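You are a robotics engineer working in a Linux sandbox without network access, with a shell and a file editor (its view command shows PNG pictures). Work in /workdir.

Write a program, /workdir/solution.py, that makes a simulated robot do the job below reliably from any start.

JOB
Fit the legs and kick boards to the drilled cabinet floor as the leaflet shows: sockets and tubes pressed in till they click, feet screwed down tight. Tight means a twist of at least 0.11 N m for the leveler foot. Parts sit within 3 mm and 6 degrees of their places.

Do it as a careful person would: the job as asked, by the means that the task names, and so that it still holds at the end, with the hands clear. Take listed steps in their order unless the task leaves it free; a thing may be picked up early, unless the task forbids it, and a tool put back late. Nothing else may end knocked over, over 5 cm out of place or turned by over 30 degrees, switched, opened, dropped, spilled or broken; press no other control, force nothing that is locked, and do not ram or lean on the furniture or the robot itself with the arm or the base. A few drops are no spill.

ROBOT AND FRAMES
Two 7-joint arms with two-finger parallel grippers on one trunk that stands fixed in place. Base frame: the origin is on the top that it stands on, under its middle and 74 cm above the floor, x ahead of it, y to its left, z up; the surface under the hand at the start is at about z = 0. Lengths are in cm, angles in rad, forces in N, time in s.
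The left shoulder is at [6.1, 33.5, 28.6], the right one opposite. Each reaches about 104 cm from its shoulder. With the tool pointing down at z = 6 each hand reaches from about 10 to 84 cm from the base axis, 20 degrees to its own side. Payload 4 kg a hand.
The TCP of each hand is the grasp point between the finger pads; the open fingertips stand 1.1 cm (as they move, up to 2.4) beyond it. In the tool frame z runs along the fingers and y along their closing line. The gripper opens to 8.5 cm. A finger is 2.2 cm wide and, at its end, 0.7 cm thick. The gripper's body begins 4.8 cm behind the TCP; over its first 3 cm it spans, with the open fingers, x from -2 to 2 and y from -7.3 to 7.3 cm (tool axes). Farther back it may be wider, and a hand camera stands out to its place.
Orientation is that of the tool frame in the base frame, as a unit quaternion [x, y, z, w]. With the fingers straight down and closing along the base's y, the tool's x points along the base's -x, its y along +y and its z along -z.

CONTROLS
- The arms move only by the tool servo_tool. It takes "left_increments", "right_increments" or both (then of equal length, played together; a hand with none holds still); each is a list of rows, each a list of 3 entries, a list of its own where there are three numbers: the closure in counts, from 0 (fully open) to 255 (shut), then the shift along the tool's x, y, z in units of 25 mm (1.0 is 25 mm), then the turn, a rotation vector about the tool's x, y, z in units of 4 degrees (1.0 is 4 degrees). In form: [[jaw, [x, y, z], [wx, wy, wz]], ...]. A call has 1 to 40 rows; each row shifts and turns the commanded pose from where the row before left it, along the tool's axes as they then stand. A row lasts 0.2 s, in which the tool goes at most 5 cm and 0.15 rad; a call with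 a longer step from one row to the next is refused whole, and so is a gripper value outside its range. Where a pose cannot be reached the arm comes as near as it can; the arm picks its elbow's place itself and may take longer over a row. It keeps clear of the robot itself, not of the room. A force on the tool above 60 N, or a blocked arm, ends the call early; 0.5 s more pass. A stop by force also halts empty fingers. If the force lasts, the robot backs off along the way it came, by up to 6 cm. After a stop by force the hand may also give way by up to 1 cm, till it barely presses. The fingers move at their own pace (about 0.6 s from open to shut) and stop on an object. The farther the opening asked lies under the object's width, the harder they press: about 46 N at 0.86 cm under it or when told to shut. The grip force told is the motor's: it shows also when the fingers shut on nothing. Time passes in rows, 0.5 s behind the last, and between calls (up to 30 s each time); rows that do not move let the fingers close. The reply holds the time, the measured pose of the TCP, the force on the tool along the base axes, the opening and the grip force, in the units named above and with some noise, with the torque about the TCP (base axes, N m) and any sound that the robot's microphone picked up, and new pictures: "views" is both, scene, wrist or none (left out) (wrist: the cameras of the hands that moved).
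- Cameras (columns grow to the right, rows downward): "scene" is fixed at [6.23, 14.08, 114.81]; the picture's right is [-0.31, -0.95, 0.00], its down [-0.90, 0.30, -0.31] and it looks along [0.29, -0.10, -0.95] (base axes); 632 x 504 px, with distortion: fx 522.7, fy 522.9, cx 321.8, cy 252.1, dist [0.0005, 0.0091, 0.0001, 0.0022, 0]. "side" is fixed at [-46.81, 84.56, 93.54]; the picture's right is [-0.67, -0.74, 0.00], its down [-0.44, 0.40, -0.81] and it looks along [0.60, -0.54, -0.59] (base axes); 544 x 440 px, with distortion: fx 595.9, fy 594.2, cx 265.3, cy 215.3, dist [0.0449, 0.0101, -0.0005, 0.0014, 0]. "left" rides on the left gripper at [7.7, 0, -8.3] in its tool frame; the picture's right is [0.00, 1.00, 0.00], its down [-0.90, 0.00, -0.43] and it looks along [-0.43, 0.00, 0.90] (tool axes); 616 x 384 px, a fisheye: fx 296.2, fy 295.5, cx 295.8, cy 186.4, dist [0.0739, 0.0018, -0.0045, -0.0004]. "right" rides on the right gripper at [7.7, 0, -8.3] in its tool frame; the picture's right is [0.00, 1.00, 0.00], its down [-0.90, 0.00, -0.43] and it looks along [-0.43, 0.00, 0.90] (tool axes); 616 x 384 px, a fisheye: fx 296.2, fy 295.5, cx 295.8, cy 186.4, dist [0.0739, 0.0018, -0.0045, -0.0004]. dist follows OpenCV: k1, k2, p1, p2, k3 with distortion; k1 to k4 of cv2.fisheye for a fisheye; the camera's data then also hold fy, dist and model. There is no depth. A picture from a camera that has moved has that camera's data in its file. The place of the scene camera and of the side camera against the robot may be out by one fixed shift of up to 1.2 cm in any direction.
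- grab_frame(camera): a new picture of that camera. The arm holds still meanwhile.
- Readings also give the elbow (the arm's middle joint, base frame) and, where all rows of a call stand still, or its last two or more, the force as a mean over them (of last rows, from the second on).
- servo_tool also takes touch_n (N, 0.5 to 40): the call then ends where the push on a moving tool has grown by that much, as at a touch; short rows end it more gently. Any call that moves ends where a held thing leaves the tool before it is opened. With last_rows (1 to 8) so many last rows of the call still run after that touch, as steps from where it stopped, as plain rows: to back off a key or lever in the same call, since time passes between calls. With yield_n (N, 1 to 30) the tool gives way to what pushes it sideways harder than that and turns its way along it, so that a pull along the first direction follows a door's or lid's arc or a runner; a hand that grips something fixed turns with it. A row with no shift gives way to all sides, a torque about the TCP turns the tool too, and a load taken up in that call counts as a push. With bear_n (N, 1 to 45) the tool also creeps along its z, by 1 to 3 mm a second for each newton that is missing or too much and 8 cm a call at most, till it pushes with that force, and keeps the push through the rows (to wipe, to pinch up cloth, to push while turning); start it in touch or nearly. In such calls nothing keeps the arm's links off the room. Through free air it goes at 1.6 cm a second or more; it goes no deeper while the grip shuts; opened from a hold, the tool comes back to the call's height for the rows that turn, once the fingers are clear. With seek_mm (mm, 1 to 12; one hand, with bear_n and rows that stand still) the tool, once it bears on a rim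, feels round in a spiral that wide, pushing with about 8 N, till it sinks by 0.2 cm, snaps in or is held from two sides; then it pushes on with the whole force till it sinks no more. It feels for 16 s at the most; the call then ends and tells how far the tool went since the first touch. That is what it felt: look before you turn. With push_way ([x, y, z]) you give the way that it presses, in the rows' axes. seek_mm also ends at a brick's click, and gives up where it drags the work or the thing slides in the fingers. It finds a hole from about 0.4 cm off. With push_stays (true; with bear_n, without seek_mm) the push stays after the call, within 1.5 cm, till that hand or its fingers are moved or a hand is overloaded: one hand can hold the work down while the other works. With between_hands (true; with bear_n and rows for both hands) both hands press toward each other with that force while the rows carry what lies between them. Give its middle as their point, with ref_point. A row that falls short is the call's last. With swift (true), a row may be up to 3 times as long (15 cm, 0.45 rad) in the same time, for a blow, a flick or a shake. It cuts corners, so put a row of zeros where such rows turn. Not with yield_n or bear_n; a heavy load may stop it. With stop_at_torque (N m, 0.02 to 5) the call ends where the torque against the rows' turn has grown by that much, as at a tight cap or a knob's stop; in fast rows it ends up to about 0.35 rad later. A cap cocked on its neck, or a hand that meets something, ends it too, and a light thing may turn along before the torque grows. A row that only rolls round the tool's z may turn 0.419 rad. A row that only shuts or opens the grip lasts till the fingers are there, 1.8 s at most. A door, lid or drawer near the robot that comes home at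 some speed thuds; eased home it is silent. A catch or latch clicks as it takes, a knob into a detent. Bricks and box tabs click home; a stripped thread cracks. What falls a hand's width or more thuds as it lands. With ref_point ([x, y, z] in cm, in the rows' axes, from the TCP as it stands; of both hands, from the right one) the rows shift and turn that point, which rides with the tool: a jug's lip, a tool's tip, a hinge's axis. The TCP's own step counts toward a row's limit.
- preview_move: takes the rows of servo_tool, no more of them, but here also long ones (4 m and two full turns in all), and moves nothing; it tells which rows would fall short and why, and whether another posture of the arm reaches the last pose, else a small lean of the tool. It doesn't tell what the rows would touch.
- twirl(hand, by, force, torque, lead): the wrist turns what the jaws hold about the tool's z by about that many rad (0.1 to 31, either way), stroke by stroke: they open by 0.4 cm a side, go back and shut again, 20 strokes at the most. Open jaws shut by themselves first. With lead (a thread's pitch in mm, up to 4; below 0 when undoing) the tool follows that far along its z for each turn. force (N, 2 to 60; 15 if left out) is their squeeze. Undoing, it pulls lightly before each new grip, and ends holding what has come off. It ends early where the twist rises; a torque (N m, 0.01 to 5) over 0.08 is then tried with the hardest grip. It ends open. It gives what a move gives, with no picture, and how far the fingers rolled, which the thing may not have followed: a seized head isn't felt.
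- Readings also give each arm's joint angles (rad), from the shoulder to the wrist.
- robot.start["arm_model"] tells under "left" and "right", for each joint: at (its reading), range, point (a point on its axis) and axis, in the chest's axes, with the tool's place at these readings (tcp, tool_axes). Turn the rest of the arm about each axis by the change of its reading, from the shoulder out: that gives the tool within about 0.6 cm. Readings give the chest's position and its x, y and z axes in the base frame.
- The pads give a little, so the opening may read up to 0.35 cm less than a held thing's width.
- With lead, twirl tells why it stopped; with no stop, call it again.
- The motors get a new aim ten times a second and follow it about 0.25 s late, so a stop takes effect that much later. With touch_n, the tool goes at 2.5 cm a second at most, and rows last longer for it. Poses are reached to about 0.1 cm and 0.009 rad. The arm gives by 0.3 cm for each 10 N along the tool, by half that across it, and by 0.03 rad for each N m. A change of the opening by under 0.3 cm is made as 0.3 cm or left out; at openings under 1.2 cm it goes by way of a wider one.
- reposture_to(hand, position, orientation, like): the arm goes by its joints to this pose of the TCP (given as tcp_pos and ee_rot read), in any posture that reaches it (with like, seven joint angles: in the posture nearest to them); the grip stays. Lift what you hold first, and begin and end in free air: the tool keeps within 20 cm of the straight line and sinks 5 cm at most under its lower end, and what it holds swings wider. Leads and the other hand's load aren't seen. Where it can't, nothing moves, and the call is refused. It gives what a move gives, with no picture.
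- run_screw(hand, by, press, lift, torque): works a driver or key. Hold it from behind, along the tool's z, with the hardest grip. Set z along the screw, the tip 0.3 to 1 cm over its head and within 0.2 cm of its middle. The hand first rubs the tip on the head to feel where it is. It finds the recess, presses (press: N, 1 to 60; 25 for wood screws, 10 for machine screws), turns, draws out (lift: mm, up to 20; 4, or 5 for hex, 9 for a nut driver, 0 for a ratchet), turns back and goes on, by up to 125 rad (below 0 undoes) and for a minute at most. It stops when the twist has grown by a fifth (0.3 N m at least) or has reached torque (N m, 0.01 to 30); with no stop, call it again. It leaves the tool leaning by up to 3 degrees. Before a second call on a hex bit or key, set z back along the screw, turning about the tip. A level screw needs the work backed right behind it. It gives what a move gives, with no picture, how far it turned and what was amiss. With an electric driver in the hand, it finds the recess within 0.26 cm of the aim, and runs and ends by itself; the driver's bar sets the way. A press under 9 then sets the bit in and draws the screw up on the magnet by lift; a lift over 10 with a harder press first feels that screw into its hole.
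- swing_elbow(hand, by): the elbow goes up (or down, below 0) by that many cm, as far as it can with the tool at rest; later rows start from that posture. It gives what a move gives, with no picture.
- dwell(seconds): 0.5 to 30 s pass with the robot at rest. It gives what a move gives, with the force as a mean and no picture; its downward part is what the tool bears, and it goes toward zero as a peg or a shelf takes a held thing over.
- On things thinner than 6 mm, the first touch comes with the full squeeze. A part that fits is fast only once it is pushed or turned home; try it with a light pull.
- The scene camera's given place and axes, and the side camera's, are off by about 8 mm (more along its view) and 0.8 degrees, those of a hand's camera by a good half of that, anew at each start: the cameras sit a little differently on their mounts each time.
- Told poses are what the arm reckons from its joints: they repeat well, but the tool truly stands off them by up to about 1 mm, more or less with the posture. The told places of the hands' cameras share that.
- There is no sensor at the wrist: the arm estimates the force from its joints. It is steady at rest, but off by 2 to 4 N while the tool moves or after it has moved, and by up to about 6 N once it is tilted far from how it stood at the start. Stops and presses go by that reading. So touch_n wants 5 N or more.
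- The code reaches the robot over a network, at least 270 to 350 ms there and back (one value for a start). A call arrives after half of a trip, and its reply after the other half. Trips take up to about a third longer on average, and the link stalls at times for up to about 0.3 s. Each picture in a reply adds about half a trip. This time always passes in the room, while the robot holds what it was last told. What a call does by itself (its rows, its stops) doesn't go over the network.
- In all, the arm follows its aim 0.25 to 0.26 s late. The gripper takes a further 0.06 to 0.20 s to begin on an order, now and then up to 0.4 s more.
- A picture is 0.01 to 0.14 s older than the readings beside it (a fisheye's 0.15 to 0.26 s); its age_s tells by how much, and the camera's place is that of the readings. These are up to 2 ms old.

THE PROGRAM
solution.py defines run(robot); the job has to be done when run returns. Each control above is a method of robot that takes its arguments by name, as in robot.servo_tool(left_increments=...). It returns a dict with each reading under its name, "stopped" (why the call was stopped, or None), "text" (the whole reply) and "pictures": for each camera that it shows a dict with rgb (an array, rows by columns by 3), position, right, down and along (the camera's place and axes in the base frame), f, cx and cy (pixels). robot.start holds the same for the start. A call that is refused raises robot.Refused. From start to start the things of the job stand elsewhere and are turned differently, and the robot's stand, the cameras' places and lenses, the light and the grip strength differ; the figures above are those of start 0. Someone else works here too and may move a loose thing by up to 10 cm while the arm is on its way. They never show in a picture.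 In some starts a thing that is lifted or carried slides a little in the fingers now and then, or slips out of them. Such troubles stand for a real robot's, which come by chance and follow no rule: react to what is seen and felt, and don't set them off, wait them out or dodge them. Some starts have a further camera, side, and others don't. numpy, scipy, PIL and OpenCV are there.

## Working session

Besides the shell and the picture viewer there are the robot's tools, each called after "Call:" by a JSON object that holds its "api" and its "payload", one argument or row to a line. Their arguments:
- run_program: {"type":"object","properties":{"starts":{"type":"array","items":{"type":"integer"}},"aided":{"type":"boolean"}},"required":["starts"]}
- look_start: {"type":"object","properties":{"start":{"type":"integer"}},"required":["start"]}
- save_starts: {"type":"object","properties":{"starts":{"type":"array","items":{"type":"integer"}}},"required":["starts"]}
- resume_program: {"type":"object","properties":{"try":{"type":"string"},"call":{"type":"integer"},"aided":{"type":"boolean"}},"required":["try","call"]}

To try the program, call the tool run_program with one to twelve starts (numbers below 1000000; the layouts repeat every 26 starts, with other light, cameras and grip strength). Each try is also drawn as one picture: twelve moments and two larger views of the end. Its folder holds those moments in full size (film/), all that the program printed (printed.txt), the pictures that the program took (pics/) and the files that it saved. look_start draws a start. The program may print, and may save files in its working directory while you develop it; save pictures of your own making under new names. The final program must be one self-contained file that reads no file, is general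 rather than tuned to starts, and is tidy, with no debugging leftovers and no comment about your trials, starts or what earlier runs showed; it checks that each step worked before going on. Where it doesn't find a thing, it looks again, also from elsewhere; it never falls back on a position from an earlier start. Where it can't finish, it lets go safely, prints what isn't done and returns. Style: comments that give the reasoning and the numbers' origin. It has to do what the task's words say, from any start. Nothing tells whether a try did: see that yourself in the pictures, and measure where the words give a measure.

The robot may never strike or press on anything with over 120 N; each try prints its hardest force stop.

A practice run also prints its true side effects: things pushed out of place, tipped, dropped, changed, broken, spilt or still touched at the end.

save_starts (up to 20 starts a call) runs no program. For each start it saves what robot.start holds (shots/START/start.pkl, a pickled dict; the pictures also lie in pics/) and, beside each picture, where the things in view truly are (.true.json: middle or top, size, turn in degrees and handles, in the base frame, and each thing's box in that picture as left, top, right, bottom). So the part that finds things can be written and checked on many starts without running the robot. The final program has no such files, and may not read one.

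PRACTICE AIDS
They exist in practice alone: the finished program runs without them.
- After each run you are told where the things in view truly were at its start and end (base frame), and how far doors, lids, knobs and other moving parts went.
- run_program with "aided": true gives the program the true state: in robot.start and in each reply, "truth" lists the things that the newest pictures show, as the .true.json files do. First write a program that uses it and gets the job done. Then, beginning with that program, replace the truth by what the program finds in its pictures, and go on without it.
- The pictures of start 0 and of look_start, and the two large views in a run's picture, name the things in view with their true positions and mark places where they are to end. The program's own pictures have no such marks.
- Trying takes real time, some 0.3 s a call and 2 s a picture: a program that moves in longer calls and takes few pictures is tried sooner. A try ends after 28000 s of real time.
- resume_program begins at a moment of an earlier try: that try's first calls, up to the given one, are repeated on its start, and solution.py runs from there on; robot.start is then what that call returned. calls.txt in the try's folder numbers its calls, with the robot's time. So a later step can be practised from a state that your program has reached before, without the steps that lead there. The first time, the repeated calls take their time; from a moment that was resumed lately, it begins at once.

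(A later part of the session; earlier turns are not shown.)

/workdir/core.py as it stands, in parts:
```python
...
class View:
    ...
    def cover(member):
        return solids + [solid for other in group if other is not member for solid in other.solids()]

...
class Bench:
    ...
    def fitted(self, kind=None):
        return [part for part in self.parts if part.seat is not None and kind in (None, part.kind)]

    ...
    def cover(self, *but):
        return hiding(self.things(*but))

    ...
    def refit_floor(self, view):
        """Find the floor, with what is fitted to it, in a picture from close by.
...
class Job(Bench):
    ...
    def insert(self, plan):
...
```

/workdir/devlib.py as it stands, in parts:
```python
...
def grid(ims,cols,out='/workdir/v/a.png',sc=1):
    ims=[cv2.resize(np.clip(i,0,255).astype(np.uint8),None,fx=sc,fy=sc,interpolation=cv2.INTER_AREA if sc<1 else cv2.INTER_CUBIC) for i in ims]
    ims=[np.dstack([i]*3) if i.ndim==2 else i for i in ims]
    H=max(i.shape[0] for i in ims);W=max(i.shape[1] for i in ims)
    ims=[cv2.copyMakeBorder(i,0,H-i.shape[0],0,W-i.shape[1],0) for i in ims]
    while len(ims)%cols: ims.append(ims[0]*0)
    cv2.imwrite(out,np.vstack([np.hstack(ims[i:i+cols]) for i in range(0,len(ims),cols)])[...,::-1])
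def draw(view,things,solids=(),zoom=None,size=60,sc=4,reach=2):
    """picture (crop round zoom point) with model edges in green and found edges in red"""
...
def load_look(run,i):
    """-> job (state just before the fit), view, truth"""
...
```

```bash
cd /workdir; cat > lg.sh <<'E'
#!/bin/sh
# lg.sh run from-pattern [n]: compact log
sed -n "/$2/,\$p" runs/$1/log.txt | sed -e 's/the force on the tool changed by as much as was asked.*/TOUCH/' -e 's/  */ /g' -e 's/\[ /[/g' -e 's/ \]/]/g' | head -${3:-100} | cut -c1-${4:-230}
E
chmod +x lg.sh; ./lg.sh 012_start2 "checkpoint.*long board" 90
```

```text
== checkpoint 217 long board t 478.6 cpu 34
> step long board
 > choose long board
 plan left cost 2.6 grip 0.0 [28.83 45.49 4.5] -> [36.16 19.38 6.34] seat z [-0. -0. -1.] [0. 0. -1.] open 3.8 2.5999999999999996
 > fetch 
 #218 481s L servo1 at [24.67 56.31 43.38] off [-0. -0.01 0.02] [0.2 0.1 -0.1] F [3.1 0.7 1.1] T [-0.12 0.4 0.04] w 3.84 
 #219 484s R repos at [49.4 -27.45 32.58] off [0.05 0.02 -0.02] [-0.2 -0. -0.2] F [0.4 1. 0.] T [-0.29 0.35 0.1] w 4.24 
 #220 488s R repos at [24.62 -56.33 43.44] off [0.03 0.06 -0.03] [0. 0.1 0.2] F [-0.9 0.8 1.] T [-0.37 0.05 0.08] w 4.24 
 #221 493s L repos at [59.57 54.25 40.12] off [0.02 0.01 0.03] [0.1 -0.1 0.1] F [-1.3 -0.4 0.8] T [-0.22 0.04 0.16] w 3.84 
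 #222 497s L repos at [28.81 45.47 14.82] off [0.02 0.02 0.05] [-0. 0.2 -0.] F [0.5 -0.4 -0.3] T [-0.04 0.16 -0.13] w 3.84 
 #223 look 39 left
 part long board [28.75 48. 4.51] tilt 0.0 sc 0.63 ERR [-0.05 0.2 0.01] ttilt 0 dyaw -0.5 moved [0.02 0.16 0.02]
 #224 499s L servo2 at [28.85 45.55 11.45] off [0. 0.1 -0.07] [-0. 0.2 -0.1] F [0. -0.4 1.8] T [-0.18 0.09 0.07] w 3.84 
 #225 500s L servo1 at [28.84 45.6 11.43] off [0.01 0.05 -0.05] [-0. 0.2 -0.1] F [0.2 -0.1 0.9] T [-0.24 0.14 0.09] w 3.84 
 #226 502s L servo7 {'touch_n': 8} at [28.87 45.61 7.88] off [-0.02 0.04 0.] [-0. 0.1 -0.1] F [0.3 1.8 0.8] T [-0.31 -0.05 0.05] w 3.84 
 #227 504s L servo1 at [28.87 45.6 7.89] off [-0.02 0.05 -0.01] [0.1 0.2 -0.1] F [0.2 1.3 0.9] T [-0.4 -0.11 0.03] w 1.2 
 #228 506s L servo4 at [28.77 45.63 14.91] off [0.08 0.02 -0.03] [-0. 0.1 -0.1] F [0.8 0. -3.5] T [0.09 0.05 -0.07] w 1.2 
 > insert 
 REFUSED reposture_to it found no way there; nothing moved
 !! SETBACK the left arm refuses a move: it found no way there; nothing moved
 #229 509s L repos at [46.5 53.71 20.54] off [0.06 -0.01 0.01] [-0.1 0. 0.1] F [-0.1 0.9 -2.7] T [-0.11 -0.08 -0.19] w 1.2 
 REFUSED reposture_to it found no way there; nothing moved
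 !! SETBACK the left arm refuses a move: it found no way there; nothing moved
 REFUSED reposture_to it found no way there; nothing moved
 !! SETBACK the left arm refuses a move: it found no way there; nothing moved
 #230 511s L repos at [54.42 53.22 25.78] off [-0.03 0.03 -0.] [-0.1 -0. -0.1] F [-1. 1.3 -1.6] T [-0.32 -0.03 -0.15] w 1.2 
 REFUSED reposture_to it found no way there; nothing moved
 !! SETBACK the left arm refuses a move: it found no way there; nothing moved
 REFUSED reposture_to it found no way there; nothing moved
 !! SETBACK the left arm refuses a move: it found no way there; nothing moved
 #231 513s L repos at [58.34 51.57 29.03] off [-0. 0.05 0.06] [0.1 -0.1 -0.1] F [-0.5 -0.5 -2.2] T [0.06 0.01 0.] w 1.2 
 REFUSED reposture_to it found no way there; nothing moved
 !! SETBACK the left arm refuses a move: it found no way there; nothing moved
 #232 515s L repos at [60.94 49.57 31.43] off [-0.04 0.03 0.1] [0.1 -0.1 -0.3] F [-1.8 1.2 -2.6] T [-0.07 -0.2 -0.19] w 1.2 
 REFUSED reposture_to it found no way there; nothing moved
 !! SETBACK the left arm refuses a move: it found no way there; nothing moved
 #233 518s L repos at [64.78 42.87 36.87] off [0.03 -0.02 0.05] [0.1 0.1 -0.2] F [-1.1 0.3 -2.4] T [-0.04 -0.04 0.03] w 1.2 
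 #234 519s L repos at [65. 41.08 37.8] off [-0.02 -0.02 0.03] [-0.1 0. -0.1] F [-1.6 1.3 -2.2] T [-0.28 -0.1 -0.18] w 1.2 
 #235 520s L repos at [64.61 37.98 39.07] off [-0.01 0.06 -0.01] [0.1 0.3 0.2] F [-2. 0.1 -2.1] T [-0.02 -0.06 0.09] w 1.2 
 #236 524s L repos at [58.07 39.01 41.18] off [0.02 0.02 -0.09] [-0. 0.1 -0.1] F [-0.7 -0.1 -1.4] T [-0.11 -0.07 0.06] w 1.2 
 #237 527s L repos at [36.16 19.36 17.86] off [0. 0.01 0.05] [-0.3 -0.1 -0.1] F [1.6 0.1 -0.7] T [0.01 0.26 0.07] w 1.2 
 #238 look 40 left
 load long board [36.13 16.95 14.44] tilt 0.5 sc 0.69 ERR [0.03 -0.15 -0.06] ttilt 0 dyaw -0.4 change [0.07 0.07 0.02] [-0. -0.4 0.4]
 floor 0.78 floor [36.82 7.84 0.85] tilt 0.1 sc 0.00 ERR [-0.08 -0.06 -0.05] ttilt 0 dyaw -0.2 change [-0.04 -0.11 -0.07] [0.01 0.02 -0.14]
 #239 529s L servo2 at [36.1 19.4 16.32] off [-0.03 -0.06 0.05] [-0.1 -0.3 0.2] F [0.3 -1.4 -1.8] T [0.2 -0.06 0.16] w 1.2 
 #240 538s L servo40 {'touch_n': 6} at [36.04 19.36 10.35] off [0.03 -0.02 0.06] [-0.1 -0.3 0.2] F [0.9 -0.7 -1.9] T [0. 0.1 0.14] w 1.2 
 #241 540s L servo7 {'touch_n': 6} at [36.05 19.34 9.72] off [0.02 0. -0.35] [-0.1 -0.3 0.2] F [0.3 -1.9 -2.] T [0.27 0.11 0.02] w 1.2 stopped in row 7 (left hand): TOUCH
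 #242 542s L servo1 at [36.05 19.34 9.73] off [0. 0. -0.01] [-0. 0. -0.] F [0.2 -1.8 0.6] T [0.28 0.1 0.04] w 2.65 
 #243 543s L servo4 at [36.07 19.41 16.71] off [-0.02 -0.07 0.01] [0.1 0.2 -0.1] F [0.1 1.4 -1.2] T [-0.36 -0.08 -0.05] w 2.65 
 #244 look 41 left
 floor 0.82 floor [36.77 7.88 0.84] tilt 0.2 sc 0.00 ERR [-0.13 -0.02 -0.06] ttilt 0 dyaw -0.2 change [-0.05 0.04 -0.01] [0.09 0.07 0.02]
== checkpoint 244 connector t 543.3 cpu 35
> step connector
 > choose connector
 plan left cost 1.8 grip 0.0 [15.34 -10.66 4.45] -> [50.6 18.75 6.26] seat z [-0. -0. -1.] [-0. 0. -1.] open 5.2 4.0
 > fetch 
 #245 545s L servo1 at [36.11 19.41 16.69] off [-0.06 -0.07 0.03] [0. 0.1 -0.1] F [-0.2 1.2 -1.] T [-0.3 -0.17 -0.02] w 5.24 
 #246 550s L repos at [14.17 -5.19 27.22] off [0. 0.03 0.01] [0.1 -0.1 -0.1] F [1.7 1.3 -0.3] T [-0.26 0.15 0.17] w 5.24 
 #247 553s L repos at [15.8 -10.36 14.96] off [-0.01 0.04 0.01] [-0.2 0. -0.2] F [1.6 1.4 0.4] T [-0.24 0.25 0.16] w 5.24 
 #248 look 42 left
 part connector [15.94 -10.2 4.43] tilt 0.0 sc 0.65 ERR [0.14 0.1 -0.07] ttilt 0 dyaw 0.6 moved [0.15 0.12 -0.01]
 #249 554s L servo2 at [15.95 -10.16 11.4] off [-0.01 -0.04 0.05] [-0.2 0. 0.2] F [0.8 0.2 1.4] T [-0.08 0.08 0.04] w 5.24 
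 #250 555s L servo1 at [15.95 -10.16 11.47] off [-0.01 -0.04 -0.02] [-0.1 0. 0.2] F [1. 0.2 1.2] T [-0.07 0.1 0.03] w 5.24 
 #251 558s L servo7 {'touch_n': 8} at [15.88 -10.17 7.9] off [0.06 -0.03 0.05] [-0.2 0. 0.2] F [0.8 0.1 1.1] T [-0.22 -0.04 0.08] w 5.24 
 #252 559s L servo1 at [15.89 -10.17 7.91] off [0.05 -0.03 0.04] [-0.1 0. -0.2] F [0.4 0.1 2.2] T [-0.22 -0.16 0.09] w 2.56 
 #253 561s L servo4 at [15.96 -10.2 14.95] off [-0.02 -0. 0.] [-0.1 0. -0.2] F [-0.4 0.1 -0.5] T [-0.04 -0.08 -0.01] w 2.56 
 > insert 
 #254 565s L repos at [45.87 -3. 26.07] off [-0.03 -0.03 0.01] [0.2 0.2 -0.1] F [0.7 0.3 -0.9] T [-0.14 -0.1 -0.02] w 2.56 
 #255 568s L repos at [50.2 18.36 20.78] off [-0.01 -0.01 -0.] [0.1 0.1 -0.1] F [0.2 -0.3 0.] T [0. -0.08 0.07] w 2.56 
 #256 look 43 left
 load connector [50.14 18.25 17.22] tilt 0.7 sc 0.72 ERR [-0.16 -0.05 -0.18] ttilt 1 dyaw 0.9 change [-0.05 0.13 0.08] [0.1 0.6 0.]
 floor 0.71 floor [36.78 7.9 0.89] tilt 0.2 sc 0.00 ERR [-0.12 -0. -0.01] ttilt 0 dyaw -0.3 change [0.01 0.02 0.05] [-0.04 -0.01 -0.1]
 #257 570s L servo2 at [50.32 18.52 19.34] off [-0. -0.04 0.02] [-0.1 0.1 -0.1] F [1.8 -0.5 -0.2] T [-0.03 0.18 0.07] w 2.56 
 #258 579s L servo40 {'touch_n': 6} at [50.17 18.46 13.33] off [0.15 0.02 0.09] [-0.2 0. -0.1] F [0.6 0.5 1.6] T [-0.14 -0.07 0.06] w 2.56 
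 #259 585s L servo26 {'touch_n': 6} at [50.23 18.51 9.72] off [0.09 -0.03 -0.16] [-0.1 0.1 -0.1] F [-0.1 0.8 4.6] T [-0.25 0.12 0.17] w 2.56 
 #260 587s L servo1 at [50.22 18.51 9.71] off [0.1 -0.03 -0.15] [-0.1 0.1 -0.1] F [1.1 0.3 0.2] T [-0.21 0.1 0.15] w 4.05 
 #261 588s L servo4 at [50.19 18.49 16.5] off [0.13 -0.01 0.06] [-0.1 0.1 -0.1] F [1.9 -1.7 1.1] T [0.09 0.16 -0.15] w 4.05 
 #262 look 44 left
 floor 0.73 floor [36.78 7.89 0.88] tilt 0.0 sc 0.00 ERR [-0.12 -0.01 -0.02] ttilt 0 dyaw -0.1 change [0. -0.01 -0.02] [-0.16 -0.04 0.17]
== checkpoint 262 short board t 588.5 cpu 36
> step short board
 > choose short board
 plan right cost 1.7 grip 0.0 [35.36 27.58 4.49] -> [50.13 6.3 6.27] seat z [0. 0. -1.] [-0. -0. -1.] open 3.8 2.5999999999999996
 > fetch 
 #263 590s R servo1 at [24.66 -56.31 43.43] off [-0.01 0.04 -0.02] [0. 0.1 0.1] F [-0.8 0.9 1.2] T [-0.38 0.04 0.05] w 3.84 
 #264 595s L repos at [24.6 56.3 43.43] off [0.07 -0. -0.03] [0.1 0.4 -0.1] F [1.5 -0.2 1.] T [0. 0.13 0.1] w 4.05 
 #265 598s R repos at [57.45 -26.65 34.95] off [-0.03 -0.05 0.02] [0.1 -0. 0.] F [-1.6 -1.3 1.1] T [0.06 -0.29 -0.02] w 3.84 
 #266 602s R repos at [35.33 27.59 14.91] off [0.03 -0.01 -0.05] [0. -0. -0.] F [0.5 -1.8 -0.6] T [0.07 0.2 -0.04] w 3.84 
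 #267 look 45 right
 part short board [35.84 29.83 4.49] tilt 0.0 sc 0.47 ERR [0.04 -0.07 -0.01] ttilt 0 dyaw -0.4 moved [0.05 -0.06 -0.]
```

View /workdir/runs/012_start2/film.png

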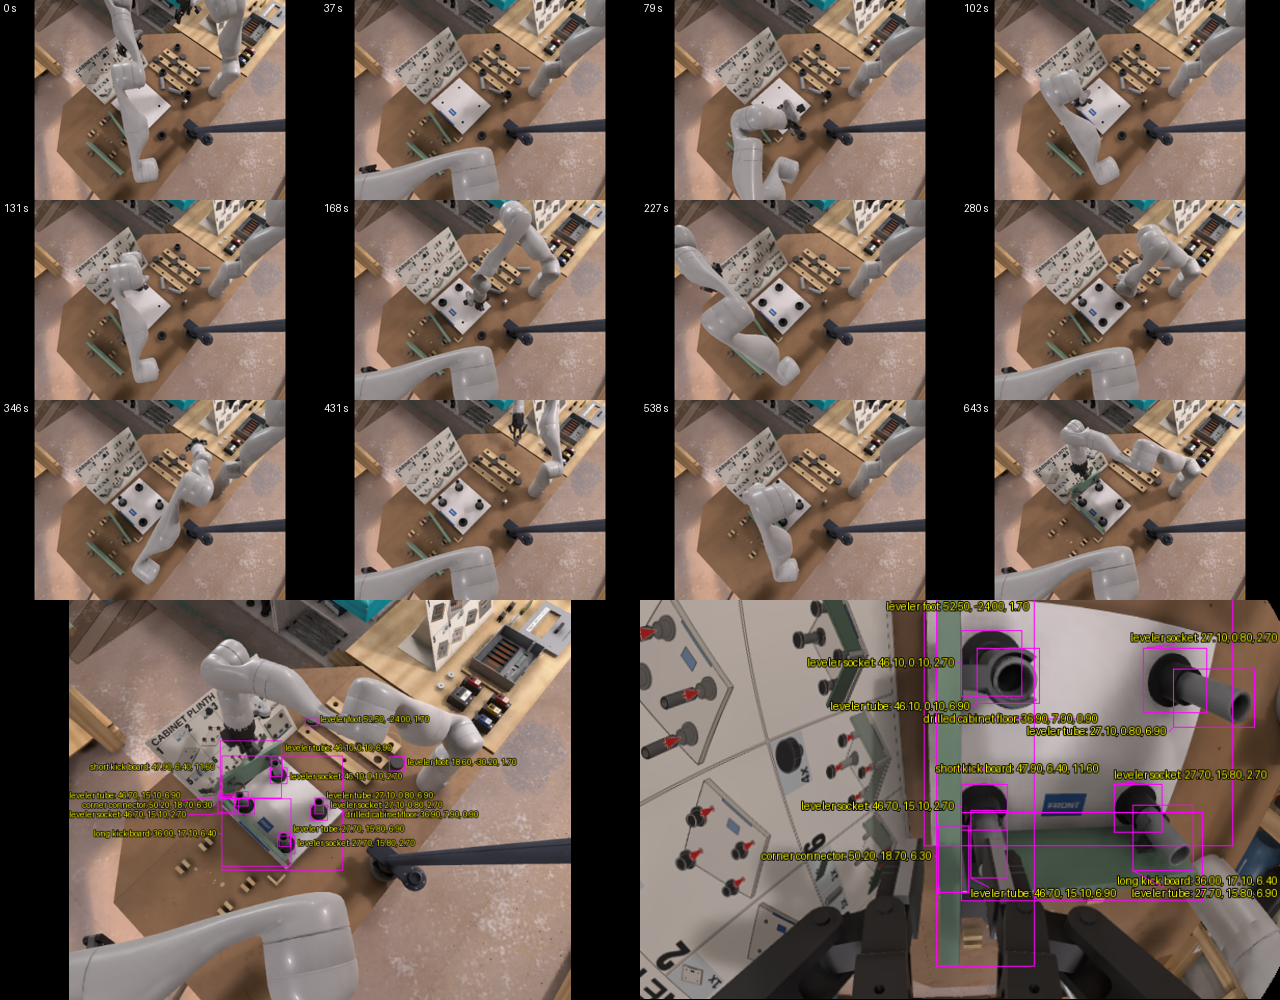

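```bash
cd /workdir && for r in 2 13 7; do ./lg.sh 012_start$r "checkpoint.*short board" 90 330 | sed -n '/> insert/,$p' | grep -v repos; done; ./lg.sh 012_start9 "checkpoint.*long board" 90 330 | grep -v "repos\|servo1 "
```

```text
 > insert 
 !! SETBACK the right arm refuses a move: it found no way there; nothing moved
 !! SETBACK the right arm refuses a move: it found no way there; nothing moved
 !! SETBACK the right arm refuses a move: it found no way there; nothing moved
 !! SETBACK the right arm refuses a move: it found no way there; nothing moved
 !! SETBACK the right arm refuses a move: it found no way there; nothing moved
 #281 look 46 right
 load short board [47.8 6.49 17.22] tilt 0.4 sc 0.55 ERR [-0.1 0.19 0.02] ttilt 0 dyaw -0.3 change [-0.11 0.03 -0.02] [-0.1 -0.4 -0.]
 floor 0.80 floor [36.87 7.9 0.92] tilt 0.1 sc 0.00 ERR [-0.03 -0. 0.02] ttilt 0 dyaw -0.0 change [0.09 0.01 0.05] [-0.01 -0.1 0.08]
 #282 631s R servo2 at [50.21 6.26 19.26] off [0.03 -0. -0.01] [-0.1 0.1 0.2] F [-1.3 -0.5 -1.6] T [-0.02 -0.15 0.21] w 1.2 
 #283 634s R servo40 {'touch_n': 6} at [50.27 6.28 18.54] off [-0.03 -0.02 -5.22] [-0.5 0.1 0.2] F [-0.7 -0.1 -1.] T [0.13 -0.06 0.05] w 1.2 stopped in row 8 (right hand): TOUCH
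 #284 639s R servo3 {'bear_n': 15, 'seek_mm': 4} at [50.3 5.81 14.82] off [-0.03 0.47 3.72] [-6. -1.8 -0.5] F [0.1 -0.8 2.] T [-0.1 0.08 -0.06] w 1.2 stopped in row 3 (right hand): it sank and bears again, or is held from two sides; the commanded pose is now the measured one the right tool went since the first touch: [0.0, -0.36
 #285 640s R servo1 at [50.3 5.8 14.81] off [0. 0.01 0.01] [-0.1 -0.1 -0.2] F [-0.2 -0.5 1.2] T [-0.08 0.05 -0.07] w 2.65 
 #286 642s R servo4 at [50.28 5.73 21.86] off [0.02 0.08 -0.04] [-0. 0. -0.1] F [-0.4 -0.7 -0.5] T [0.14 -0.01 -0.14] w 2.65 
 #287 look 47 right
 floor 0.85 floor [36.89 7.91 0.93] tilt 0.1 sc 0.00 ERR [-0.01 0.01 0.03] ttilt 0 dyaw -0.0 change [0.03 0.01 0.01] [0.06 -0.04 -0.02]
 > insert 
 #276 look 47 left
 load short board [39.3 3.27 17.32] tilt 2.2 sc 0.61 ERR [-0.3 -0.13 0.02] ttilt 0 dyaw -0.7 change [-0. 0.11 -0.03] [-0.2 1.7 0.8]
 floor 0.82 floor [38.01 -7.87 0.86] tilt 0.2 sc 0.00 ERR [-0.09 -0.07 -0.04] ttilt 0 dyaw 0.2 change [-0.02 -0.24 -0.05] [0.2 0. 0.02]
 #277 640s L servo2 at [39.28 5.66 19.08] off [-0.01 -0.05 0.02] [-0.2 -0.1 0.] F [0.9 -0.4 -3.7] T [0.12 0.14 -0.07] w 1.2 
 #278 643s L servo40 {'touch_n': 6} at [39.2 5.63 17.69] off [0.07 -0.02 -4.53] [-0.2 -0.2 0.1] F [-0.2 -0.7 -3.7] T [0.14 -0.07 -0.14] w 1.2 stopped in row 12 (left hand): TOUCH
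 #279 648s L servo3 {'bear_n': 15, 'seek_mm': 4} at [39.8 5.61 14.95] off [-0.6 0.02 2.74] [2.2 -7.3 -0.6] F [1. 0.3 -2.5] T [-0.06 -0.02 -0.01] w 1.2 stopped in row 3 (left hand): it sank and bears again, or is held from two sides; the commanded pose is now the measured one the left tool went since the first touch: [0.5, -0.01,
 #280 649s L servo1 at [39.8 5.61 14.96] off [0. 0. -0.01] [-0. -0. -0.] F [0.2 0.4 -1.1] T [-0.05 0.01 -0.03] w 2.59 
 #281 651s L servo4 at [39.79 5.71 21.96] off [0.01 -0.1 -0.01] [0.1 0. -0.] F [1.6 -0.9 -2.4] T [0.3 0.37 -0.3] w 2.59 
 #282 look 48 left
 floor 0.82 floor [37.99 -7.87 0.94] tilt 0.2 sc 0.00 ERR [-0.11 -0.07 0.04] ttilt 0 dyaw 0.2 change [-0.03 -0. 0.07] [0.08 0. -0.01]
 > insert 
 #249 look 43 left
 load short board [18.1 -5.9 17.47] tilt 0.2 sc 0.45 ERR [0.1 -0.2 -0.03] ttilt 0 dyaw 0.4 change [-0.05 0.07 -0.01] [0.1 -0.2 0.2]
 floor 0.86 floor [29.15 -7.11 1.06] tilt 0.2 sc 0.00 ERR [0.15 -0.01 0.16] ttilt 0 dyaw -0.4 change [0.12 0.16 -0.02] [0.19 0.05 0.06]
 #250 545s L servo2 at [15.75 -5.59 19.33] off [-0.04 -0.05 -0.01] [-0.1 -0.1 -0.1] F [1.9 -0.2 -1.] T [0.12 0.21 0.14] w 1.2 
 #251 552s L servo40 {'touch_n': 6} at [15.71 -5.55 15.05] off [0. -0.09 -1.67] [0.3 -0.1 -0.1] F [0.5 1.9 -0.4] T [-0.21 -0.06 0.25] w 1.2 stopped in row 31 (left hand): TOUCH
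 #252 569s L servo3 {'bear_n': 15, 'seek_mm': 4} at [15.32 -5.9 14.61] off [0.39 0.35 0.44] [-2.5 2.2 -0.2] F [0.7 2.4 6.] T [0.04 -0.18 0.21] w 1.2 the left tool went since the first touch: [-0.44, -0.23, -0.43]
 #253 571s L servo1 at [15.29 -5.91 14.61] off [0.03 0.01 0.] [-0. -0.2 -0.] F [-0.3 0.9 0.3] T [-0.12 0.1 0.17] w 2.64 
 #254 573s L servo4 at [15.34 -5.83 21.39] off [-0.02 -0.07 0.22] [0.5 -0.3 0.] F [0.1 0.9 0.1] T [-0.06 -0.04 0.02] w 2.64 
 #255 look 44 left
 floor 0.46 floor [29.14 -7.46 0.99] tilt 0.1 sc 0.00 ERR [0.24 0.04 0.09] ttilt 0 dyaw -0.6 change [-0.02 -0.35 -0.07] [-0.25 0.05 0.87]
== checkpoint 188 long board t 417.8 cpu 29
> step long board
 > choose long board
 plan left cost 3.0 grip 0.5 [32.52 56.99 4.47] -> [21.28 17.92 6.49] seat z [0.34 -0. -0.94] [-0.07 0.33 -0.94] open 3.8 2.5999999999999996
 > fetch 
 #192 look 34 left
 part long board [32.73 54.81 4.48] tilt 0.0 sc 0.51 ERR [0.23 0.11 -0.02] ttilt 0 dyaw -0.2 moved [0.22 0.17 0.01]
 #193 428s L servo2 at [32.36 57.14 11.23] off [0.08 0.02 0.07] [0. 0. -0.2] F [-2. -1.6 2.1] T [0.08 -0.08 0.06] w 3.84 
 #195 431s L servo7 {'touch_n': 8} at [32.47 57.12 7.79] off [-0.03 0.04 0.01] [0. 0. -0.2] F [-2.3 -1.2 0.8] T [0.08 -0.25 0.1] w 3.84 
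 #197 434s L servo4 at [32.41 57.19 14.8] off [0.03 -0.03 -0.] [0. 0. 0.2] F [-0.8 0.3 -2.7] T [0. -0.2 0.03] w 1.2 
 > insert 
 #201 look 35 left
 load long board [23.49 18.3 14.63] tilt 0.6 sc 0.64 ERR [-0.11 0.2 -0.07] ttilt 0 dyaw 0.1 change [-0.02 0.13 0.03] [0.4 0.3 0.2]
 floor 0.69 floor [32.03 21.36 0.95] tilt 0.0 sc 0.00 ERR [-0.17 0.06 0.05] ttilt 0 dyaw 0.5 change [-0.21 0.11 -0.14] [0.01 -0.01 0.09]
 #202 448s L servo2 at [21.27 17.79 16.37] off [-0.01 -0.03 0.05] [0.1 0.2 -0.2] F [0.7 -0.2 0.5] T [-0.14 0.08 0.03] w 1.2 
 #203 457s L servo40 {'touch_n': 6} at [21.23 17.87 10.48] off [0.03 -0.11 -0.02] [-0. 0.2 0.] F [0. -2.1 -1.2] T [0.07 -0.26 -0.22] w 1.2 
 #204 459s L servo7 {'touch_n': 6} at [21.27 17.86 9.59] off [-0.01 -0.1 -0.17] [0.3 0.3 -0.1] F [-0.3 -0.7 2.4] T [-0.17 -0.18 0.01] w 1.2 
 #206 463s L servo4 at [21.17 17.88 16.48] off [0.09 -0.12 -0.06] [0.1 -0.2 -0.1] F [-2.1 0.6 -0.5] T [-0.02 -0.32 -0.25] w 2.64 
 #207 look 36 left
 floor 0.76 floor [32. 21.37 0.92] tilt 0.0 sc 0.00 ERR [-0.2 0.07 0.02] ttilt 0 dyaw 0.4 change [-0.03 0.01 -0.03] [0.01 -0.02 -0.08]
== checkpoint 207 connector t 462.6 cpu 30
> step connector
 > choose connector
 plan right cost 5.5 grip 0.0 [8.89 16.31 4.51] -> [32. 21.37 6.32] STAGE z [-0. -0. -1.] [0. -0. -1.] open 5.2 4.0
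 > fetch 
 #212 look 37 right
 part connector [8.26 16.37 4.5] tilt 0.0 sc 0.68 ERR [-0.14 -0.03 0.] ttilt 0 dyaw -0.6 moved [-0.06 0.04 -0.01]
 #213 487s R servo2 at [8.29 16.42 11.5] off [-0.03 -0.05 0.02] [0.2 0.1 -0.2] F [-0.8 0.4 2.1] T [-0.26 -0.08 0.17] w 5.24 
 #215 490s R servo7 {'touch_n': 8} at [8.25 16.35 7.98] off [0.01 0.02 0.04] [0.2 0.1 -0.2] F [-1.4 1.2 0.3] T [-0.32 -0.29 0.13] w 5.24 
 #217 493s R servo4 at [8.23 16.36 15.03] off [0.03 0.01 -0.01] [0.2 0.1 -0.2] F [0.2 1. 0.] T [-0.27 -0.19 0.07] w 2.56 
 > set_down 
 !! SETBACK the right arm refuses a move: it found no way there; nothing moved
 !! SETBACK the right arm refuses a move: it found no way there; nothing moved
 !! SETBACK the right arm refuses a move: it found no way there; nothing moved
 !! SETBACK the right arm refuses a move: it found no way there; nothing moved
 #226 look 38 right
 load connector [32.55 21.34 10.28] tilt 0.3 sc 0.74 ERR [0.05 -0.06 -0.02] ttilt 1 dyaw -0.2 change [0.01 -0. 0.08] [0.1 0.4 0.]
 #227 515s R servo3 at [32.59 21.31 10.94] off [-0.01 0.05 -0.03] [0.2 0.2 0.2] F [-1.3 0. 0.2] T [-0.22 -0.32 -0.01] w 2.56 
 #228 519s R servo15 {'touch_n': 6} at [32.6 21.35 9.85] off [-0.02 0.01 -0.44] [0.2 0.2 0.2] F [-0.9 0.4 0.1] T [-0.2 -0.01 0.19] w 2.56 stopped in row 15 (right hand): TOUCH
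 #230 522s R servo4 at [32.54 21.34 16.91] off [0.06 0.01 -0.06] [-0.1 -0.1 -0.1] F [-0.7 -1.5 -0.7] T [0.15 -0.27 0.06] w 4.04 
== checkpoint 230 connector t 522.5 cpu 36
> step connector
 > choose connector
 plan right cost 3.8 grip 1.3 [32.03 21.35 6.26] -> [18.18 32.25 6.32] seat z [-0.24 0.24 -0.94] [-0.07 0.34 -0.94] open 5.2 4.0
 > fetch 
 #234 look 39 right
 part connector [32.56 21.32 6.26] tilt 0.3 sc 0.47 ERR [-0.04 -0.08 -0.04] ttilt 0 dyaw -0.6 moved [-0.04 -0.02 -0.]
 #235 540s R servo2 at [32.79 21.08 14.89] off [-0. 0.01 0.03] [-0.1 0. 0.1] F [-1.6 -0.4 0.3] T [-0.03 -0.27 -0.07] w 5.24 
 #237 543s R servo7 {'touch_n': 8} at [32.79 21.11 11.42] off [-0. -0.02 -0.] [-0.1 0. 0.1] F [-1.5 -0.4 1.8] T [-0.18 -0.3 -0.05] w 5.24 
 #239 547s R servo4 at [32.8 21.04 18.46] off [-0.01 0.05 -0.04] [0.1 0.1 0.1] F [-1.8 0.5 -0.3] T [-0.17 -0.25 -0.26] w 2.56 
 > insert 
 #242 look 40 right
 load connector [18.7 31.88 17.26] tilt 0.6 sc 0.68 ERR [0. -0.12 -0.04] ttilt 0 dyaw -0.5 change [-0.06 0.05 0.03] [-0. 0.3 -0.1]
 floor 0.79 floor [32.13 21.28 0.97] tilt 0.1 sc 0.00 ERR [-0.07 -0.02 0.07] ttilt 0 dyaw 0.5 change [0.13 -0.09 0.05] [0.04 0.06 0.1]
 #243 554s R servo2 at [18.8 31.58 21.1] off [-0.02 -0.04 -0.02] [0. 0.2 -0.] F [-0.8 0.1 0.1] T [-0.19 -0.12 0.05] w 2.56 
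```

```bash
cd /workdir && ls v | head -50; ls runs/012_start2/film; cat > /tmp/r3.py <<'E'
import sys; sys.path.insert(0,'/workdir')
from devlib import *
ims=[]
for run,i in (('012_start2',43),('012_start2',44),('012_start2',46),('012_start13',47),('012_start7',43),('012_start9',41)):
    job,view,truth=load_look(run,i); ims.append(view.rgb)
grid(ims,3)
E
python3 /tmp/r3.py
```

```text
a.png
b.png
c.png
leaf.png
m0.png
m1.png
m2.png
m234.png
m3.png
m4.png
s0_left.png
s0_right.png
s0_scene.png
s0_side.png
world0.pkl
world105.pkl
world106.pkl
world107.pkl
world108.pkl
world109.pkl
world110.pkl
world111.pkl
world112.pkl
world113.pkl
world114.pkl
world115.pkl
world116.pkl
world117.pkl
world118.pkl
world119.pkl
world120.pkl
world121.pkl
world122.pkl
world123.pkl
world124.pkl
world125.pkl
world126.pkl
world127.pkl
world128.pkl
world8.pkl
00_0s.png
01_37s.png
02_79s.png
03_102s.png
04_131s.png
05_168s.png
06_227s.png
07_280s.png
08_346s.png
09_431s.png
10_538s.png
11_643s.png
```

View /workdir/v/a.png

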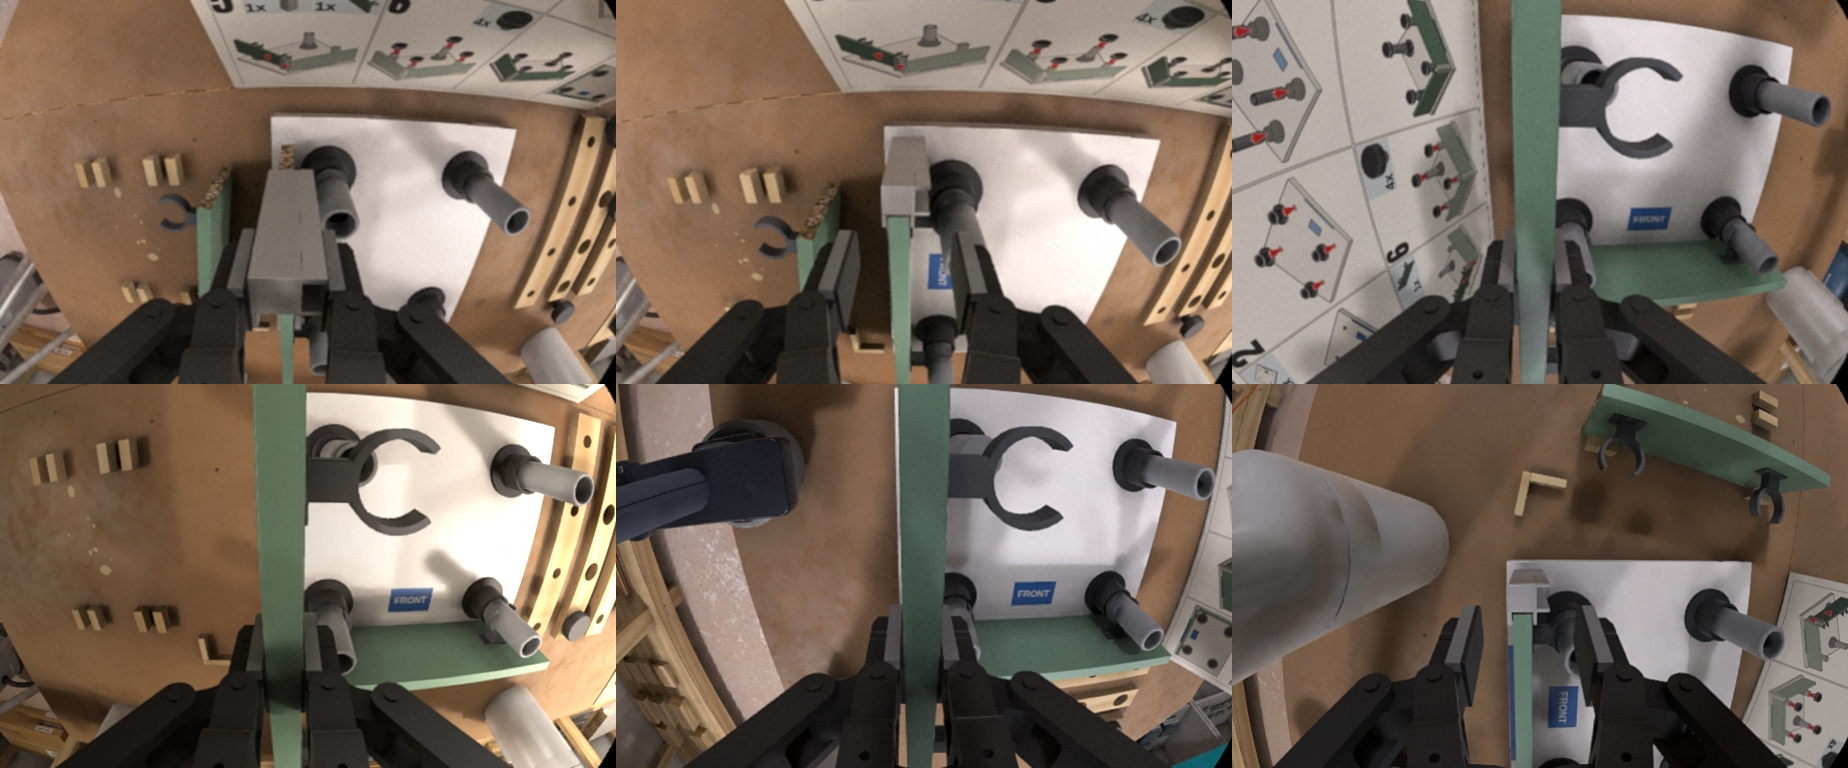

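View /workdir/v/leaf.png

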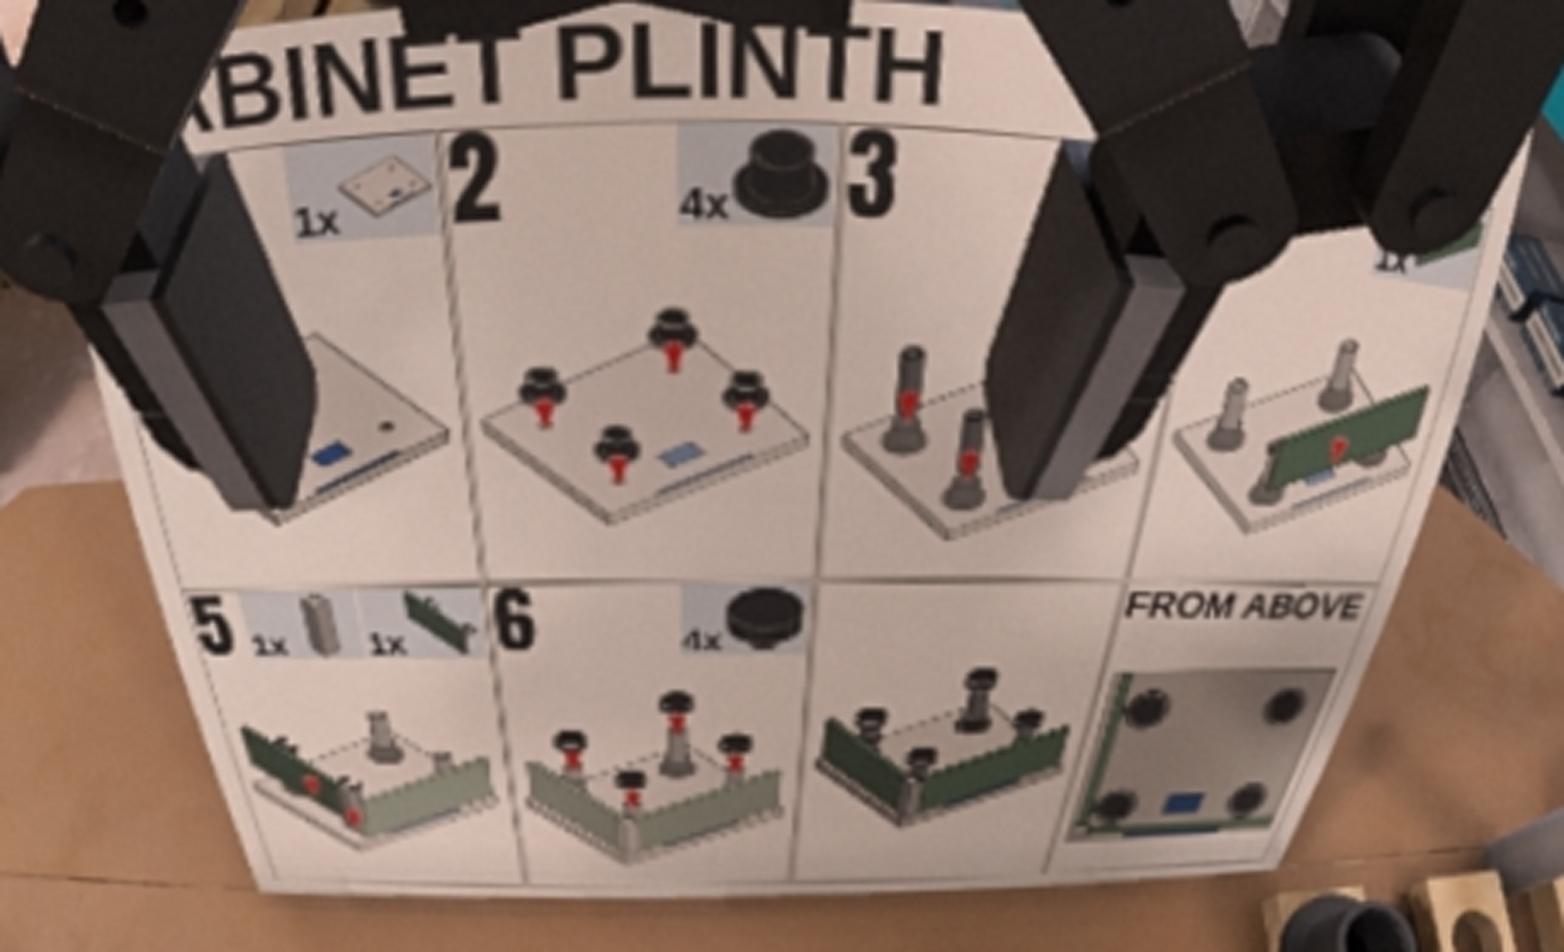

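```bash
cd /workdir && tail -45 runs/012_start10/log.txt | head -22 | cut -c1-220; grep -h "floor 0\.[0-6]" runs/012*/log.txt | cut -c1-150; cat > /tmp/r3.py <<'E'
import sys; sys.path.insert(0,'/workdir')
from devlib import *
import glob
ims=[]
n=len(glob.glob('/workdir/runs/012_start10/look*.png'))
for run,i in (('012_start10',n-2),('012_start10',n-1)):
    job,view,truth=load_look(run,i)
    try: print(job.refit_floor(view))
    except Setback as e: print(e)
    ims.append(draw(view,[job.floor]+job.fitted(),job.cover(),sc=1.5))
grid(ims,2)
E
python3 /tmp/r3.py
```

```text
    #183 428s R servo2  at [ 57.   -24.63   6.48] off [ 0.01 -0.04 -0.01] [-0.   0.1  0. ] F [ 1.3 -4.2  0.2] T [ 0.6   0.16 -0.1 ] w 4.25  
    #184 430s R servo1  at [ 56.99 -24.68   6.49] off [ 0.02  0.01 -0.02] [-0.1 -0.   0. ] F [ 0.6 -4.1 -0.6] T [ 0.54  0.11 -0.06] w 4.25  
    #185 432s R servo7 {'touch_n': 8} at [ 56.96 -24.67   2.95] off [0.05 0.   0.02] [-0.3  0.2  0. ] F [-1.3 -5.7  2.6] T [ 1.07 -0.28  0.14] w 4.25  
    #186 434s R servo1  at [ 57.01 -24.63   2.98] off [-0.   -0.04 -0.01] [-0.   0.1  0.1] F [ 0.3 -5.4  0.4] T [ 0.81  0.05 -0.06] w 2.8  
    #187 436s R servo4  at [ 57.02 -24.67   9.94] off [-0.01  0.    0.03] [-0.1  0.1  0. ] F [ 0.4 -2.3 -1.7] T [ 0.33  0.03 -0.2 ] w 2.8  
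  > insert 
    #188 440s R repos  at [ 8.9  -4.35 24.7 ] off [ 0.05 -0.06 -0.02] [-0.   0.1  0. ] F [ 1.2 -3.6 -3.1] T [ 0.64  0.34 -0.62] w 2.8  
    #189 443s R repos  at [32.51 14.28 15.25] off [-0.07 -0.04 -0.03] [ 0.1  0.  -0.1] F [ 0.3 -1.3  0.2] T [ 0.08  0.24 -0.44] w 2.8  
    #190 look 36 right
    load tube [31.37 14.91 11.39] tilt 3.5 sc 0.69 ERR [ 0.17 -0.19 -0.01] ttilt 1 change [-0.17  0.12 -0.05] [-0.2  3.1 -0. ]
    floor 0.67 floor [38.05  4.96  0.94] tilt 0.0 sc 0.00 ERR [ 0.15 -0.14  0.04] ttilt 0 dyaw 0.6 change [ 0.11 -0.02  0.04] [0.04 0.28 0.45]
    #191 445s R servo2  at [32.65 14.22 13.7 ] off [-0.02  0.02 -0.04] [ 0.  -0.3 -0.1] F [ 2.2 -1.1  0.6] T [ 0.24  0.48 -0.23] w 2.8  
    #192 450s R servo23 {'touch_n': 6} at [32.76 14.21 10.84] off [-0.13  0.03 -0.48] [ 0.  -0.2 -0.1] F [ 0.5 -1.8  1.5] T [ 0.15  0.4  -0.28] w 2.8 stopped in row 23 (right hand): the force on the tool changed by as mu
    #193 452s R servo5 {'bear_n': 35} at [32.6  14.27 10.58] off [ 0.16 -0.06  0.26] [-0.9 -1.  -0.7] F [-4.6 -8.8 33.2] T [0.25 0.93 0.04] w 2.8  heard: snap
    #194 454s R servo1  at [32.59 14.26 10.57] off [0.01 0.01 0.01] [-0.1  0.   0.1] F [ 1.  -0.4  0.6] T [ 0.22  0.48 -0.11] w 4.25  
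    #195 456s R servo4  at [32.53 14.28 15.72] off [ 0.07 -0.01  1.86] [0.9 1.3 0.5] F [ 1.9 -2.   0.4] T [ 0.27  0.47 -0.6 ] w 4.25  
    #196 457s R servo1  at [32.66 14.27 17.63] off [-0.06  0.   -0.05] [-0.1 -0.   0.6] F [ 2.2 -3.  -0.2] T [ 0.49  0.46 -0.63] w 4.25  
    #197 look 37 right
    !! SETBACK the cabinet floor is not where it was
Traceback (most recent call last):
  File "/workdir/dev.py", line 88, in main
    job=Job(p); (then or Job.run)(job)
0.6744597430607182
the cabinet floor is not where it was
```

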